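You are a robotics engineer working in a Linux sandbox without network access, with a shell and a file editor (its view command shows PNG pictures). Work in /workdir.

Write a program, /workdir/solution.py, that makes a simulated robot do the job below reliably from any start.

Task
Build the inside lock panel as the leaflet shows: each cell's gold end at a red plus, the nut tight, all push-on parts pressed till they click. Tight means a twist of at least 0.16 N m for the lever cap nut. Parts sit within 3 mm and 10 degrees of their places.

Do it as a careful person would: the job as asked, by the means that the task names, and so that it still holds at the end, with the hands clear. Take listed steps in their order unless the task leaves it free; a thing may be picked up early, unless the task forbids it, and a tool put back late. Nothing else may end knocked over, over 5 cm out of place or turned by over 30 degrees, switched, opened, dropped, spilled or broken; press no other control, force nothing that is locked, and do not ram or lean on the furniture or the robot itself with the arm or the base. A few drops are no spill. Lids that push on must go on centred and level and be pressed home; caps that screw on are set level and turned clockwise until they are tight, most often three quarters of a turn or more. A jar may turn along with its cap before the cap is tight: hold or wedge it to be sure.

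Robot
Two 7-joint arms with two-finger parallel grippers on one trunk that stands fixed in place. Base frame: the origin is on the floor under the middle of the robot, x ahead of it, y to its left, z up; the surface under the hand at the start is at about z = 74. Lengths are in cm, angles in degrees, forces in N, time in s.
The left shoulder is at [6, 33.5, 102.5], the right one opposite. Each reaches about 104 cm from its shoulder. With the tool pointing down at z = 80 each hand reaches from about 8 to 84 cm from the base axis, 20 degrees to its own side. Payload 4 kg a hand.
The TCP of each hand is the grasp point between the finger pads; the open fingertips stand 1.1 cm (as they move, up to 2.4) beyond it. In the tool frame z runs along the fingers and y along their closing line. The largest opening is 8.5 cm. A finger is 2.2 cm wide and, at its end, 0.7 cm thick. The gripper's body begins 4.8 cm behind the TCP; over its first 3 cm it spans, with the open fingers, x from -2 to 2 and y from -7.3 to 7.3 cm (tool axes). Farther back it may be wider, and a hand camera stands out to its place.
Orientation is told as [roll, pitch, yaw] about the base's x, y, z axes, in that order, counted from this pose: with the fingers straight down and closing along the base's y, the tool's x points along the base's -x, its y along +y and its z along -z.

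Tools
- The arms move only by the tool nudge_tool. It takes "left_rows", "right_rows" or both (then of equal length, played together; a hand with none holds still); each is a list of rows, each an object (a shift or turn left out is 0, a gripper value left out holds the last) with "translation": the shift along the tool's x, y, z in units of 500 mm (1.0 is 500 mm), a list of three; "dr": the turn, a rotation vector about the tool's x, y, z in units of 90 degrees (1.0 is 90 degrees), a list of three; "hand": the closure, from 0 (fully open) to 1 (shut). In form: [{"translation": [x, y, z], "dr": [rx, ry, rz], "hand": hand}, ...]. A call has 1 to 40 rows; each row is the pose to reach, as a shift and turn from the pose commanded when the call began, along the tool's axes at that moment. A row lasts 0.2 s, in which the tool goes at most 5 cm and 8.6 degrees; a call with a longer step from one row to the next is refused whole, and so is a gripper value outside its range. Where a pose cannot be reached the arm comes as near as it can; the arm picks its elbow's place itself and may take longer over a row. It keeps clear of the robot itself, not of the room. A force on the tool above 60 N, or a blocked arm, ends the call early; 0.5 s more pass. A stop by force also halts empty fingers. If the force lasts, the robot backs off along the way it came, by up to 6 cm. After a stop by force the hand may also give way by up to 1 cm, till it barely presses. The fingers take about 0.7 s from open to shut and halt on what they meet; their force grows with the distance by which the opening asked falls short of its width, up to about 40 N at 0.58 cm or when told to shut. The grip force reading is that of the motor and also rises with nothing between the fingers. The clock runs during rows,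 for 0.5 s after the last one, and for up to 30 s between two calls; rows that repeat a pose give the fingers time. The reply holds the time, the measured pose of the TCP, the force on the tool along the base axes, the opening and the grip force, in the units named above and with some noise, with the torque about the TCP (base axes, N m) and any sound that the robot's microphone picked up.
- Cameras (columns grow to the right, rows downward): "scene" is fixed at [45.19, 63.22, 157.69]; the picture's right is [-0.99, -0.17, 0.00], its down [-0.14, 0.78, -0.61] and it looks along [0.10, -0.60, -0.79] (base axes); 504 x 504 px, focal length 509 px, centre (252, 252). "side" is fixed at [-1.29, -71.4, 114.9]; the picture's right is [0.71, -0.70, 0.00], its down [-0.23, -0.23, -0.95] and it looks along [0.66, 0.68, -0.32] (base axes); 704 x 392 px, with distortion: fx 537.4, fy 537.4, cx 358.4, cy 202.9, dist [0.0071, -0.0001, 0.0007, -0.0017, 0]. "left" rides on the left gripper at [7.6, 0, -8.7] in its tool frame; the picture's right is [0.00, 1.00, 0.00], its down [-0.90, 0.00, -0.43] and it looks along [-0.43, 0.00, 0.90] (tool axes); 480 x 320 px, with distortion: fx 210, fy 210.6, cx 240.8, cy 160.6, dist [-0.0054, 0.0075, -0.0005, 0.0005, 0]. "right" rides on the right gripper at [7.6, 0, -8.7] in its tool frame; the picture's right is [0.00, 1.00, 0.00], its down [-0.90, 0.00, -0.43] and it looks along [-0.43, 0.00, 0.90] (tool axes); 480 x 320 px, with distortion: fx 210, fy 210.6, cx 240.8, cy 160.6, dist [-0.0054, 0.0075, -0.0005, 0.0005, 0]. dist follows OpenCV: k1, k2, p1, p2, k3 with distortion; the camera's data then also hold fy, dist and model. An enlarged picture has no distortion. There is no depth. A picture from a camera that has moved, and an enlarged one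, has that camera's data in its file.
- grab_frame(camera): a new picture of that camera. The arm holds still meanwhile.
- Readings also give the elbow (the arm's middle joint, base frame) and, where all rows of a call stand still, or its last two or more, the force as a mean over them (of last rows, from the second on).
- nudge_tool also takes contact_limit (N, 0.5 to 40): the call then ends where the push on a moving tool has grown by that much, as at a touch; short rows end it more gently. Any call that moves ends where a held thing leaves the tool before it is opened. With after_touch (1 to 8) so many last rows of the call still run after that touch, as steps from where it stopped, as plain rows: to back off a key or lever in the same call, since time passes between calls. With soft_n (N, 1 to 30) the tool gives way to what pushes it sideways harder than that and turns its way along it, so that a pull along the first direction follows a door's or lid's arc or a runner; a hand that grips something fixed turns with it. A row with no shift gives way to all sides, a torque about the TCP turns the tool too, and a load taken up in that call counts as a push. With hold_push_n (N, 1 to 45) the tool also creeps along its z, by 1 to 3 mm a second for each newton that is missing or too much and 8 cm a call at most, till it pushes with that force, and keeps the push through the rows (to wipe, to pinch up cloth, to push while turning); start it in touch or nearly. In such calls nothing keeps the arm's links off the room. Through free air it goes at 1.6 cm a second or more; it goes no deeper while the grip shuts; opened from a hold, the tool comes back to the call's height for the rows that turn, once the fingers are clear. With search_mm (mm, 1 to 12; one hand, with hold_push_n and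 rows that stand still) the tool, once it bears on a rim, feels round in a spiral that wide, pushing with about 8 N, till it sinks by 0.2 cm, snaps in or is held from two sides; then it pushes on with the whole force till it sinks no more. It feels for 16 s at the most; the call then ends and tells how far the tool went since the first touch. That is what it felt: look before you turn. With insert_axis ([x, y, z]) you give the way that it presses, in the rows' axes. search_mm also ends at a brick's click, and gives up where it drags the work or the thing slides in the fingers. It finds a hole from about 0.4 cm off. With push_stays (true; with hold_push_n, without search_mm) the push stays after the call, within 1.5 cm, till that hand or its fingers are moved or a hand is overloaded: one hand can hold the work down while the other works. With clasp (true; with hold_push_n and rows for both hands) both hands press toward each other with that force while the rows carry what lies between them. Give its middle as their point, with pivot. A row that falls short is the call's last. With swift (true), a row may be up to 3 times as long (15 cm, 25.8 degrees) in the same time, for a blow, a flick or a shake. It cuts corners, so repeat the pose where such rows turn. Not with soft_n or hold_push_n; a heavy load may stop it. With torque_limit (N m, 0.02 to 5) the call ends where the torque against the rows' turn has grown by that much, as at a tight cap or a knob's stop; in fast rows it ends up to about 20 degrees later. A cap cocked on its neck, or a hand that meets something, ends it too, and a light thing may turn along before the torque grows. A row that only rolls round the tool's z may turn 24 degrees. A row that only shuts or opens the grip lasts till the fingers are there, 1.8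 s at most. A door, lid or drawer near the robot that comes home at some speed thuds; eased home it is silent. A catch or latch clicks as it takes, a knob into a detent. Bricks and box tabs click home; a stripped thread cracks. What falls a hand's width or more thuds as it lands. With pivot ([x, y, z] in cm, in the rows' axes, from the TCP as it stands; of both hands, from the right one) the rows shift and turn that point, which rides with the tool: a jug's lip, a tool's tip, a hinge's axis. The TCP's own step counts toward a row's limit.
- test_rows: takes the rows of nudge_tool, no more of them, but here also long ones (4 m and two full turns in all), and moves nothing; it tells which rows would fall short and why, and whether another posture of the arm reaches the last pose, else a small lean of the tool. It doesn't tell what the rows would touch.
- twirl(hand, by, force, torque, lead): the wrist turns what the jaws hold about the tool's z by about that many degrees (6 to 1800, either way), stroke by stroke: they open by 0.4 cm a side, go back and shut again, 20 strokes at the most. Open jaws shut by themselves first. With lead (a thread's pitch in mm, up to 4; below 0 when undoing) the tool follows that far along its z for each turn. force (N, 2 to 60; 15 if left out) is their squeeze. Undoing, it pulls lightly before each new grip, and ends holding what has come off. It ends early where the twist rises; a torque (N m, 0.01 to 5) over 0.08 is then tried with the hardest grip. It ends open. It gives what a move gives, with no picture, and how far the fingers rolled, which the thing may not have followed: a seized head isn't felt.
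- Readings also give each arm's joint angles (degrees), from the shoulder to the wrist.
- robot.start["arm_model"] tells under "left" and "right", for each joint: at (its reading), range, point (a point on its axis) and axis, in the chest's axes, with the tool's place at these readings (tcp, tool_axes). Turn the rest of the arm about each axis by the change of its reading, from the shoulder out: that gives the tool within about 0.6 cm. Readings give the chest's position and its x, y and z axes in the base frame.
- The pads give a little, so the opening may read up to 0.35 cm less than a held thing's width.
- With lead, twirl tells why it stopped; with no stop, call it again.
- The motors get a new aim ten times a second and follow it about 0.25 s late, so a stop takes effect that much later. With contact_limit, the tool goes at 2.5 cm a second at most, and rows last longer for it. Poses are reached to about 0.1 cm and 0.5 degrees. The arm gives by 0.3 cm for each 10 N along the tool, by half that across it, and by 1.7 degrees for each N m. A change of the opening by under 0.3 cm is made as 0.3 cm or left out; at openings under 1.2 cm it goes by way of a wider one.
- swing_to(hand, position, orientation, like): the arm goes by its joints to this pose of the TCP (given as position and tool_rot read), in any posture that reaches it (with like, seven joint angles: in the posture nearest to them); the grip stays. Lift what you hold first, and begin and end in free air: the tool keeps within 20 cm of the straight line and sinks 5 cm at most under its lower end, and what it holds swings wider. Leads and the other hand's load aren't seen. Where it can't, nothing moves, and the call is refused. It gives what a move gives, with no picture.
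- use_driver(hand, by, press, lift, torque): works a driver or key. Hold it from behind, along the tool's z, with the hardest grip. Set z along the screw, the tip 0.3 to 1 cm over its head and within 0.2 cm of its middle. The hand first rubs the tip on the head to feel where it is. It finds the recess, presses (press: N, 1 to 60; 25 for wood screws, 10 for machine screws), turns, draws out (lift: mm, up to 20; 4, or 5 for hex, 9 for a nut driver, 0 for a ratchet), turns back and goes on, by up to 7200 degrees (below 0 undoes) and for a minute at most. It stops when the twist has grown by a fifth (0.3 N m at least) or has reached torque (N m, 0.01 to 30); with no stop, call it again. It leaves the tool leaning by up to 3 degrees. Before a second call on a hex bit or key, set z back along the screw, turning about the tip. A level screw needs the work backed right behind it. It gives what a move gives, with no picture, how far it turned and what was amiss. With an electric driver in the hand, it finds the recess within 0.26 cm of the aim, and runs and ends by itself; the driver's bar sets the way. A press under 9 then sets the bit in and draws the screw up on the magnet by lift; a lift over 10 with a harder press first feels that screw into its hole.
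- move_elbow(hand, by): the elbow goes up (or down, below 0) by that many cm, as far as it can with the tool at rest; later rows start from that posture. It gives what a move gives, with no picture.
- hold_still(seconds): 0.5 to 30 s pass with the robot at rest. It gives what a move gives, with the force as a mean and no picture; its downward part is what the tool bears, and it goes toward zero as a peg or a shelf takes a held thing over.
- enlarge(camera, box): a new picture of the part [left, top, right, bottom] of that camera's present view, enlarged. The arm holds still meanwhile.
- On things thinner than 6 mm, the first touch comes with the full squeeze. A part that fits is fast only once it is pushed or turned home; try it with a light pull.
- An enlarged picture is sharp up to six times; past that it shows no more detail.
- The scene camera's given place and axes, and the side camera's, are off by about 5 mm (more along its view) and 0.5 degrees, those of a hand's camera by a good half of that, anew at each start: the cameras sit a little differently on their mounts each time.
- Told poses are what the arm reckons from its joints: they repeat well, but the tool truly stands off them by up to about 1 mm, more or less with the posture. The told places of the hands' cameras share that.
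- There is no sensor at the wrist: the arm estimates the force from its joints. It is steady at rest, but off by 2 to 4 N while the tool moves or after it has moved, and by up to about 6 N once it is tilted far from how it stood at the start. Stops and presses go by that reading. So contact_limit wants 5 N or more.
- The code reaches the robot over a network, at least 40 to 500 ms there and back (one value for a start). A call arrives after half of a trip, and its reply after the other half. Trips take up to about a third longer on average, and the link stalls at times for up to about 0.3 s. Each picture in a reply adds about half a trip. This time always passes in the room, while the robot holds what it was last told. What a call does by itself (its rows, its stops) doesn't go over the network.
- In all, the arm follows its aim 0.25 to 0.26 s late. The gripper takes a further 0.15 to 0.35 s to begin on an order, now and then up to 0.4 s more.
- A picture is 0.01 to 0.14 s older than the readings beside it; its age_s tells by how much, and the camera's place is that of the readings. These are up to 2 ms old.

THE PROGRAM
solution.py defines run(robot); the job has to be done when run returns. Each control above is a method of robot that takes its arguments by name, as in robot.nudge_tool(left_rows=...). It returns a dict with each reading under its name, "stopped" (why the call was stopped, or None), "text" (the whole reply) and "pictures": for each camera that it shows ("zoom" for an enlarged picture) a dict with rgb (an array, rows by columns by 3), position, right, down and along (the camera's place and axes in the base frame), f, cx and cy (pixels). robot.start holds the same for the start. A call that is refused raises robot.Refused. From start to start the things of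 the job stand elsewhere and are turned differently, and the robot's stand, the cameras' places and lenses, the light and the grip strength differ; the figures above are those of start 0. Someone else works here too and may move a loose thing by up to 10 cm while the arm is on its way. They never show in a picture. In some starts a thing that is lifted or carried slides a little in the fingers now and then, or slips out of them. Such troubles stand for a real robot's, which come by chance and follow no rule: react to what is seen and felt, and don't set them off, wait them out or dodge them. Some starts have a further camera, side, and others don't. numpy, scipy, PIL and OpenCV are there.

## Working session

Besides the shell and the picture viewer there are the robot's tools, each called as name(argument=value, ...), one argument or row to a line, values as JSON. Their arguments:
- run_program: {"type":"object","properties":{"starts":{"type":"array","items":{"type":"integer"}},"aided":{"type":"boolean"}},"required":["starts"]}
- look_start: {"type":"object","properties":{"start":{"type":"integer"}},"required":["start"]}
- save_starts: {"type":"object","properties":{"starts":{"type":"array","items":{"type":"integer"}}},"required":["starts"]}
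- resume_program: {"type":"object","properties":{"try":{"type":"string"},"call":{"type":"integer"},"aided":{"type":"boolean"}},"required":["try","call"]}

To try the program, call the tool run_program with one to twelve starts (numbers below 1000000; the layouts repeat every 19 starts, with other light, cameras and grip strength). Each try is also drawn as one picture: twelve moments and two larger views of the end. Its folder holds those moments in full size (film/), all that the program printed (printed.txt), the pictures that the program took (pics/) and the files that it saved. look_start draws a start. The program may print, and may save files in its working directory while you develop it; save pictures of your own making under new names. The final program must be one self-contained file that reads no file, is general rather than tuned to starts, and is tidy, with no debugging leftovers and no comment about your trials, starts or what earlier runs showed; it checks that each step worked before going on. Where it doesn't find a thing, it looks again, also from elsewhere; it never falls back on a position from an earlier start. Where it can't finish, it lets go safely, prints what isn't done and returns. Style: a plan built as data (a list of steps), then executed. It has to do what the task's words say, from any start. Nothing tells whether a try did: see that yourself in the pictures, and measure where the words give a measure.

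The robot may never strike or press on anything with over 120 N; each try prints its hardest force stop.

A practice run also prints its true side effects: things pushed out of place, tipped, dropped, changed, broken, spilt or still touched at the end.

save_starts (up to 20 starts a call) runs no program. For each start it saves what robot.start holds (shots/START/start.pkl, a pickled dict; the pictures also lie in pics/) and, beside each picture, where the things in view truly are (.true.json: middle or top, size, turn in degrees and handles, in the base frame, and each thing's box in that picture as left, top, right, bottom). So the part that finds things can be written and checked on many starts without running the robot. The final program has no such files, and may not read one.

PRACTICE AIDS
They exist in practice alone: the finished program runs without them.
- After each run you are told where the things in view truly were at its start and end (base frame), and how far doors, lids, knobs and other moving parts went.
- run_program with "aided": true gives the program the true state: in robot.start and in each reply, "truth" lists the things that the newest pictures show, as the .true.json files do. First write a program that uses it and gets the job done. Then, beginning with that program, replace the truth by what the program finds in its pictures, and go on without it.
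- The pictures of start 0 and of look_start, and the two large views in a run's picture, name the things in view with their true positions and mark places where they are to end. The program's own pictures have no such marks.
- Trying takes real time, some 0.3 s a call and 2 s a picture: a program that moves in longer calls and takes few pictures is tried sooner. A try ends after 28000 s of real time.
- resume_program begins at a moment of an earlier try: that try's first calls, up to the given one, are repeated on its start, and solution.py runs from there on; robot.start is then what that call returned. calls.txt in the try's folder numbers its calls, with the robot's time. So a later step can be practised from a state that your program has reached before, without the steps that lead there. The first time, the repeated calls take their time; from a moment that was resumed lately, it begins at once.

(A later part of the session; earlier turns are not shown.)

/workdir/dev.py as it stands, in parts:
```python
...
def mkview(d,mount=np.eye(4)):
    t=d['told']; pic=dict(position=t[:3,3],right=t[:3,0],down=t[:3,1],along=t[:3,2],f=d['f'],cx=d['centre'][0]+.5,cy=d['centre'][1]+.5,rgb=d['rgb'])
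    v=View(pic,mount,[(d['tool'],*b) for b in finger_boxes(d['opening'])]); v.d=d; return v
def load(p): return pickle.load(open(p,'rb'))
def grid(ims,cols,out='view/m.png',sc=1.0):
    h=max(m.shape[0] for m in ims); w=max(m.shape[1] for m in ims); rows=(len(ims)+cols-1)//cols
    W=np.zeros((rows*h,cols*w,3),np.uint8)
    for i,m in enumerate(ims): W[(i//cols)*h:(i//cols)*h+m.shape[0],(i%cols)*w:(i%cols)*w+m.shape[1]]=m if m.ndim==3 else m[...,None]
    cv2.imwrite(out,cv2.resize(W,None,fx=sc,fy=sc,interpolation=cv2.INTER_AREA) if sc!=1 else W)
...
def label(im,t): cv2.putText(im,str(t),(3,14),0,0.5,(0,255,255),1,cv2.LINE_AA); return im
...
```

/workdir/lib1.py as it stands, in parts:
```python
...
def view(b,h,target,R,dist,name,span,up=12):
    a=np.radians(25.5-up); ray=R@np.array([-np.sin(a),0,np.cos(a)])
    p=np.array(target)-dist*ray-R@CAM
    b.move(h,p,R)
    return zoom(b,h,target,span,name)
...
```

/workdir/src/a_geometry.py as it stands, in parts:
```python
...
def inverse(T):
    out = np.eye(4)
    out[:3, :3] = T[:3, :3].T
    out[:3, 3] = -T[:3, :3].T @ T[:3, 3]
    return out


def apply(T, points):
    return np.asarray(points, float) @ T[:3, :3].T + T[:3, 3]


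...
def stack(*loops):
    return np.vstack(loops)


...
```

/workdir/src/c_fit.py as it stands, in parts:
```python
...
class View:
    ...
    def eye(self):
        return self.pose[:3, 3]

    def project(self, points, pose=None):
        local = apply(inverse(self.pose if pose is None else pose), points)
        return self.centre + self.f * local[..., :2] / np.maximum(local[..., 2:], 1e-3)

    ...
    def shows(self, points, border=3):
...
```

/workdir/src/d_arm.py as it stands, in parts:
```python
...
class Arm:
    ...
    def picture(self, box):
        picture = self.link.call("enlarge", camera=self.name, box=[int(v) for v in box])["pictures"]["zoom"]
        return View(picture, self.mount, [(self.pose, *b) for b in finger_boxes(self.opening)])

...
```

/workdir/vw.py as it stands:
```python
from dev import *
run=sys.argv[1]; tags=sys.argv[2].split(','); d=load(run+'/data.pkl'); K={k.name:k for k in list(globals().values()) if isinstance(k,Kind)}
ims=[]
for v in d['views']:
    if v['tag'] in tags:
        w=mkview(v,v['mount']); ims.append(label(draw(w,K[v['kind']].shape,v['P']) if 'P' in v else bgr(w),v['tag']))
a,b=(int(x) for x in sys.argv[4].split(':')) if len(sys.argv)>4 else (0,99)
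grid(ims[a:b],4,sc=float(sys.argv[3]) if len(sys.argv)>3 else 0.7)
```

run_program(
  starts=[3],
  aided=true,
)

```text
start 3: the program ran to its end; ended at 338 s after 212 calls; force stops 0; side effects: none; picture: runs/016_start3/film.png
truly, at the start (base frame, cm): large trim ring middle [63.9, 35.4, 74.4], turned 91.0 degrees; medium trim ring middle [44.9, 23.8, 74.4], turned -135.0 degrees; small trim ring middle [52.4, 37.8, 74.4], turned 113.0 degrees; paddle lever middle [74.3, 42.0, 75.2], turned 65.0 degrees; battery cell middle [47.6, -7.7, 74.7], turned -32.0 degrees; battery cell middle [41.5, -14.7, 74.7], turned 119.0 degrees; battery cell middle [58.0, -33.5, 74.7], turned -80.0 degrees; battery cell middle [41.0, -31.0, 74.7], turned 27.0 degrees; lever cap nut middle [59.0, 28.1, 74.7], turned 147.0 degrees; turn piece middle [54.6, 45.7, 75.0], turned 37.0 degrees; privacy button middle [44.5, 0.6, 74.8], turned -158.0 degrees; lamp lens middle [46.9, 32.1, 74.6], turned -34.0 degrees; radio module middle [76.8, -20.3, 74.5], turned -7.0 degrees; cell bay cover middle [61.4, -24.3, 74.6], turned -90.0 degrees; cell rest middle [47.5, -27.0, 74.5], turned -90.0 degrees; inside panel shell middle [59.0, 5.0, 78.1], turned -90.0 degrees
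truly, at the end (base frame, cm): large trim ring middle [63.9, 35.4, 74.4], turned 91.0 degrees; medium trim ring middle [44.9, 23.8, 74.4], turned -135.0 degrees; small trim ring middle [52.4, 37.8, 74.4], turned 113.0 degrees; paddle lever middle [74.3, 42.0, 75.2], turned 65.0 degrees; battery cell middle [59.2, -4.0, 76.6], turned -90.0 degrees; battery cell middle [59.2, -5.8, 76.6], turned 90.0 degrees; battery cell middle [59.2, -9.5, 76.6], turned 90.0 degrees; battery cell middle [59.2, -7.7, 76.6], turned -90.0 degrees; lever cap nut middle [59.0, 28.1, 74.7], turned 147.0 degrees; turn piece middle [54.6, 45.7, 75.0], turned 37.0 degrees; privacy button middle [44.5, 0.6, 74.8], turned -158.0 degrees; lamp lens middle [46.9, 32.1, 74.6], turned -34.0 degrees; radio module middle [76.8, -20.3, 74.5], turned -7.0 degrees; cell bay cover middle [59.1, -4.5, 77.9], turned 90.0 degrees; inside panel shell middle [59.0, 5.1, 78.1], turned -90.0 degrees; panel leaflet middle [84.1, 6.8, 87.3], turned -99.0 degrees
05 -0.07 -0.01 -0.01  0.1  -0.01] free [ 0.07 -0.06 -0.04] y 0.01 ag 0.96
    lowered z 3.65 F [2.5, -1.0, 2.6] 
[([47.6, -7.7, 74.7], 0), ([58.9, -6.1, 77.2], 11), ([59.1, -9.6, 76.6], 14), ([59.1, -7.9, 76.6], 4)]
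    touch z 3.94 F [0.7, -2.4, 0.6] ['stopped in row 9 (right hand)']
    push 10 z 3.67 F [-2.3, -2.9, 9.8] 
    push 20 z 3.29 F [-2.6, -3.9, 18.4] 
    push 30 z 3.28 F [-6.4, -6.0, 29.4] 
    push 42 z 3.28 F [-10.9, -8.5, 41.8] 
    touch z 3.34 F [-0.2, -1.6, -0.5] ['stopped in row 4 (right hand)']
    truth [('battery c', [47.6, -7.7, 74.7], 0, [74.0, 75.4]), ('battery c', [59.2, -6.0, 76.6], 13, [75.8, 77.5]), ('battery c', [59.2, -9.6, 76.6], 14, [75.8, 77.5]), ('battery c', [59.2, -7.8, 76.6], 4, [75.9, 77.3]), ('inside pa', [59.1, 5.0, 78.1], 0, [74.8, 81.4])]
cell ag 0.97 0.97 [-0. -0.  0.] stop None open 1.39 at [-0.01 -0.01 -0.03]
   hand [ 0.    0.05  0.   -0.    0.88 -0.6 ] free [ 0.01  0.06 -0.01] y 0.06 ag 0.82
   hand [ 0.04 -0.07 -0.02  0.01 -0.59  0.13] free [ 0.13 -0.07 -0.17] y -0.01 ag 0.93
    lowered z 3.6 F [1.7, -1.0, -0.6] 
[([59.0, -4.2, 77.6], 1), ([59.2, -6.0, 76.6], 13), ([59.2, -9.6, 76.6], 14), ([59.2, -7.8, 76.6], 4)]
    touch z 4.21 F [1.1, 0.2, 1.1] ['stopped in row 7 (right hand)']
    push 10 z 4.13 F [-0.4, -0.9, 9.6] 
    push 20 z 3.3 F [-2.6, -2.9, 17.4] 
    push 30 z 3.28 F [-6.9, -5.4, 29.8] 
    push 42 z 3.27 F [-11.3, -7.9, 42.1] 
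    touch z 3.3 F [1.0, -0.8, 14.6] 
    truth [('battery c', [59.2, -4.2, 76.6], 1, [75.9, 77.3]), ('battery c', [59.2, -6.0, 76.6], 13, [75.8, 77.5]), ('battery c', [59.2, -9.6, 76.6], 14, [75.8, 77.5]), ('battery c', [59.2, -7.8, 76.6], 4, [75.9, 77.3]), ('inside pa', [59.1, 5.0, 78.1], 0, [74.8, 81.4])]
cell bay cover ag 0.95 0.91 [-0.06  0.    0.  ] stop None open 5.81 at [-0.04  0.05  0.02]
   hand [-0.    0.12 -0.03 -0.14 -0.03 -0.16] free [ 0.    0.13 -0.03] y 0.02 ag 0.99
   hand [ 0.14 -0.11  0.01 -0.07  0.09  0.03] free [ 0.14 -0.11  0.01] y -0.09 ag 0.94
    lowered z 3.34 F [-0.2, 0.4, 3.7] 
    push z 3.33 F [-0.2, 0.3, 7.8] 
    touch z 4.65 F [-0.7, -1.8, 1.3] ['stopped in row 12 (right hand)']
    push 10 z 4.61 F [-1.9, -2.5, 10.7] 
    push 20 z 4.51 F [-6.9, -5.6, 20.3] ['heard: snap']
    push 30 z 4.5 F [-9.2, -6.9, 30.4] 
    push 42 z 4.49 F [-13.0, -9.2, 41.1] 
    touch z 4.56 F [-0.9, -2.0, 1.3] ['stopped in row 5 (right hand)']
    truth [('cell bay ', [59.1, -4.5, 77.9], 0, [77.2, 78.5]), ('inside pa', [59.0, 5.1, 78.1], 0, [74.8, 81.4])]
```

```bash
cd /workdir; head -27 runs/016_start3/printed.txt | cut -c1-330; python3 vw.py runs/016_start3 hand,after 0.7
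```

```text
right [ 0.07 -0.03 -0.03  0.02 -0.    0.09] [ 0.21  0.1  -0.06  0.02  0.05  0.  ]
[(np.float64(-0.19), 55, 0, np.float64(0.82), 55), (np.float64(0.59), 55, 1, np.float64(-0.82), 55), (np.float64(0.47), 45, 0, np.float64(0.71), 45), (np.float64(0.47), 45, 1, np.float64(-0.71), 45), (np.float64(-0.02), 35, 0, np.float64(0.57), 35), (np.float64(-0.02), 35, 1, np.float64(-0.57), 35)]
cell ag 1.0 0.98 [-0.01  0.02  0.  ] stop None open 1.39 at [-0.01 -0.1  -0.04]
   hand [ 0.04 -0.06 -0.01 -0.01  0.67 -0.32] free [ 0.06 -0.06 -0.05] y 0.02 ag 0.99
   hand [-0.11 -0.09 -0.01  0.01  0.08  0.12] free [-0.1  -0.09 -0.04] y -0.08 ag 0.79
    lowered z 3.6 F [0.8, -0.4, -0.6] 
[([47.6, -7.7, 74.7], 0), ([41.5, -14.7, 74.7], 0), ([58.9, -9.6, 77.6], 1), ([41.0, -31.0, 74.7], 0)]
    touch z 4.16 F [0.3, -1.8, 1.1] ['stopped in row 7 (right hand)']
    push 10 z 3.94 F [0.1, -1.3, 8.6] 
    push 20 z 3.31 F [-3.0, -3.8, 20.4] 
    push 30 z 3.31 F [-6.3, -5.6, 30.2] 
    push 42 z 3.3 F [-10.6, -7.8, 42.8] 
    touch z 3.36 F [0.9, -1.8, 1.0] ['stopped in row 5 (right hand)']
    truth [('battery c', [47.6, -7.7, 74.7], 0, [74.0, 75.4]), ('battery c', [41.5, -14.7, 74.7], 0, [74.0, 75.4]), ('battery c', [59.1, -9.5, 76.6], 14, [75.8, 77.5]), ('battery c', [41.0, -31.0, 74.7], 0, [74.0, 75.4]), ('inside pa', [59.0, 5.0, 78.1], 0, [74.8, 81.4])]
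cell ag 0.96 0.94 [-0.04 -0.03  0.  ] stop None open 1.39 at [-0.05  0.03 -0.02]
   hand [0.03 0.06 0.   0.01 0.11 0.35] free [0.03 0.06 0.  ] y -0.02 ag 0.95
   hand [ 0.14  0.01 -0.02  0.   -0.13  0.29] free [ 0.21  0.02 -0.15] y -0.01 ag 0.94
    lowered z 3.5 F [1.1, -0.2, 0.1] ['stopped in row 6 (right hand)']
[([47.6, -7.7, 74.7], 0), ([41.5, -14.7, 74.7], 0), ([59.1, -9.6, 76.6], 14), ([59.1, -7.9, 77.5], 1)]
    touch z 4.18 F [2.1, -0.6, 0.2] ['stopped in row 7 (right hand)']
    push 10 z 3.99 F [-0.9, -0.3, 8.8] 
    push 20 z 3.3 F [-3.4, -2.2, 19.9] 
    push 30 z 3.29 F [-6.7, -4.0, 29.5] 
    push 42 z 3.28 F [-11.3, -6.4, 42.1] 
    touch z 3.3 F [1.6, -0.8, 13.7] 
    truth [('battery c', [47.6, -7.7, 74.7], 0, [74.0, 75.4]), ('battery c', [41.5, -14.7, 74.7], 0, [74.0, 75.4]), ('battery c', [59.2, -9.6, 76.6], 14, [75.8, 77.5]), ('battery c', [59.2, -7.8, 76.6], 1, [75.9, 77.3]), ('inside pa', [59.0, 5.0, 78.1], 0, [74.8, 81.4])]
cell ag 1.0 0.97 [-0.06  0.02  0.  ] stop None open 1.39 at [ 0.01 -0.02  0.02]
```

View /workdir/view/m.png

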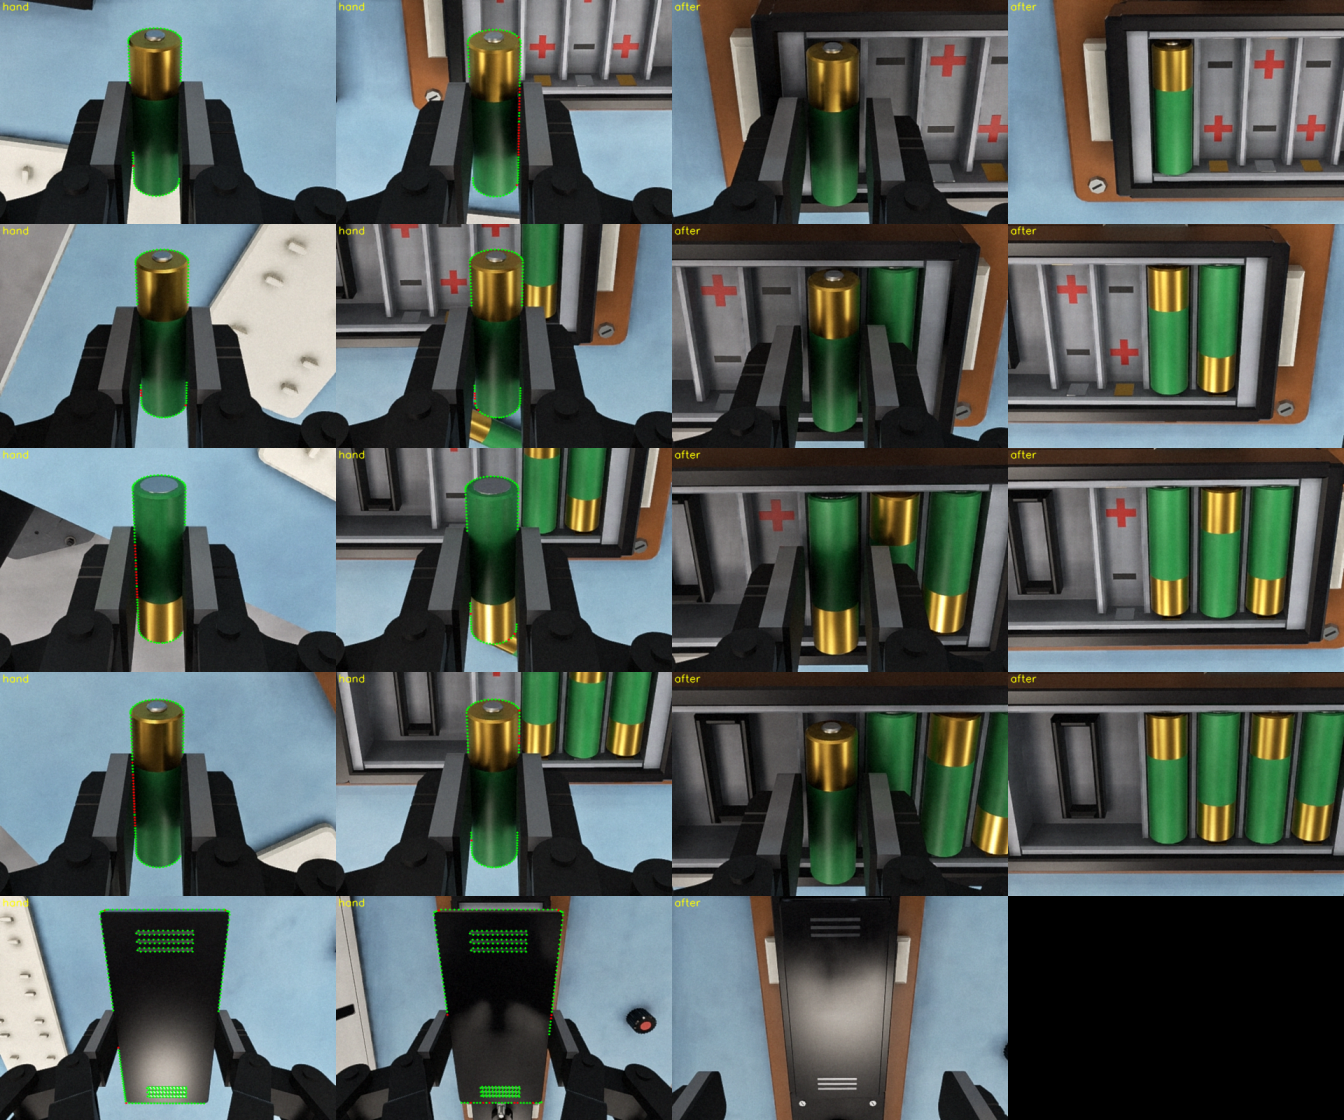

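```bash
cd /workdir; cat > src/e_chart.py <<'E'


# ---------------------------------------------------------------- the table from above

def table_colour(rgb):
    """The colour of the light blue table top in a picture."""
    pixels = rgb[::4, ::4].reshape(-1, 3) + 1.0
    red, green, blue = np.log(pixels).T
    plain = (green > np.log(50)) & (blue - green < 0.4) & (blue - green > -0.1) & (green - red < 0.55)
    if plain.sum() < 50:
        return np.median(pixels, axis=0)
    blueness = (blue - red)[plain]
    return np.median(pixels[plain][blueness > np.percentile(blueness, 88) - 0.12], axis=0)


class Chart:
    """A plan view round a frame on the table, in colours relative to the table's own."""

    def __init__(self, frame, half_size=(36, 72), scale=8):
        self.frame, self.scale, self.half_size = frame, scale, np.array(half_size)
        self.x, self.y = np.meshgrid(*(np.arange(2 * h * scale) / scale - h for h in half_size))
        self.colour = np.ones(self.x.shape + (3,), np.float32)
        self.slant = np.full(self.x.shape, np.inf)

    def pixels(self, points):
        return (apply(inverse(self.frame), points)[..., :2] + self.half_size) * self.scale

    def point(self, pixel):
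        return apply(self.frame, (*(np.asarray(pixel) / self.scale - self.half_size), 0.0))

    def add(self, view, fresh=False):
        """Draw in what this view shows more from above than earlier ones; a fresh one prevails anyhow."""
        points = apply(self.frame, np.stack([self.x, self.y, np.full_like(self.x, 0.7)], -1))
        slant = np.linalg.norm((points - view.eye)[..., :2], axis=-1) / (view.eye[2] - points[..., 2])
        use = (slant < np.maximum(self.slant, 0.6 * fresh)) & (slant < 1.3)
        use[use] = view.shows(points[use])
        colours = view.colours(view.project(points))
        self.colour[use], self.slant[use] = (colours[use] + 1.0) / table_colour(view.rgb), slant[use]
E
cat > ch0.py <<'E'
from dev import *
cal=load('cal.pkl'); RUNS=sorted({k[0] for k in cal})
def chart(run):
    d=load(f'runs/{run}/data.pkl'); C=Chart(cal[run,'right'][0])
    for v in d['views']:
        if v['tag']=='survey': C.add(mkview(v,cal[run,v['arm']][1]))
    return C,d
def show(C): return np.ascontiguousarray(np.clip(C.colour*(120,150,180),0,255).astype(np.uint8)[:,:,::-1])
if __name__=='__main__':
    np.set_printoptions(precision=2,suppress=True,linewidth=200)
    ims=[]
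    for run in RUNS:
        t=time.time(); C,d=chart(run); ims.append(label(show(C),run))
        tc=np.array([table_colour(v['rgb'].astype(np.float32)) for v in d['views'] if v['tag'] in('survey','part','part2')]); br=np.log(tc[:,2]/tc[:,0]); bg=np.log(tc[:,2]/tc[:,1])
        print(run,round(time.time()-t,1),np.r_[br.min(),br.max(),bg.min(),bg.max(),tc[:,1].min(),tc[:,1].max(),tc[:,2].max()])
    grid(ims[:8],4,sc=0.72)
E
python3 ch0.py
```

```text
006_start13 2.0 [  0.36   0.44   0.13   0.17 126.   179.   203.  ]
007_start0 2.0 [  0.34   0.55   0.13   0.22 135.   214.   255.  ]
007_start1 2.0 [  0.38   0.47   0.14   0.18 127.   178.   204.  ]
007_start11 2.0 [  0.34   0.49   0.13   0.2  122.   204.   232.  ]
007_start16 1.9 [  0.28   0.38   0.1    0.14 123.   163.   186.  ]
007_start18 1.9 [  0.2    0.38   0.03   0.13 176.   249.   256.  ]
007_start2 1.9 [  0.32   0.4    0.13   0.17 119.   155.   177.  ]
007_start3 1.9 [  0.34   0.42   0.13   0.16 120.   170.   193.  ]
007_start4 1.9 [  0.38   0.47   0.15   0.2  126.   196.   236.  ]
007_start6 1.9 [  0.2    0.35   0.07   0.13 137.   182.   201.  ]
007_start8 2.0 [  0.36   0.42   0.13   0.18 134.   190.   219.  ]
007_start9 2.0 [  0.29   0.34   0.08   0.11 131.   166.   183.  ]
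```

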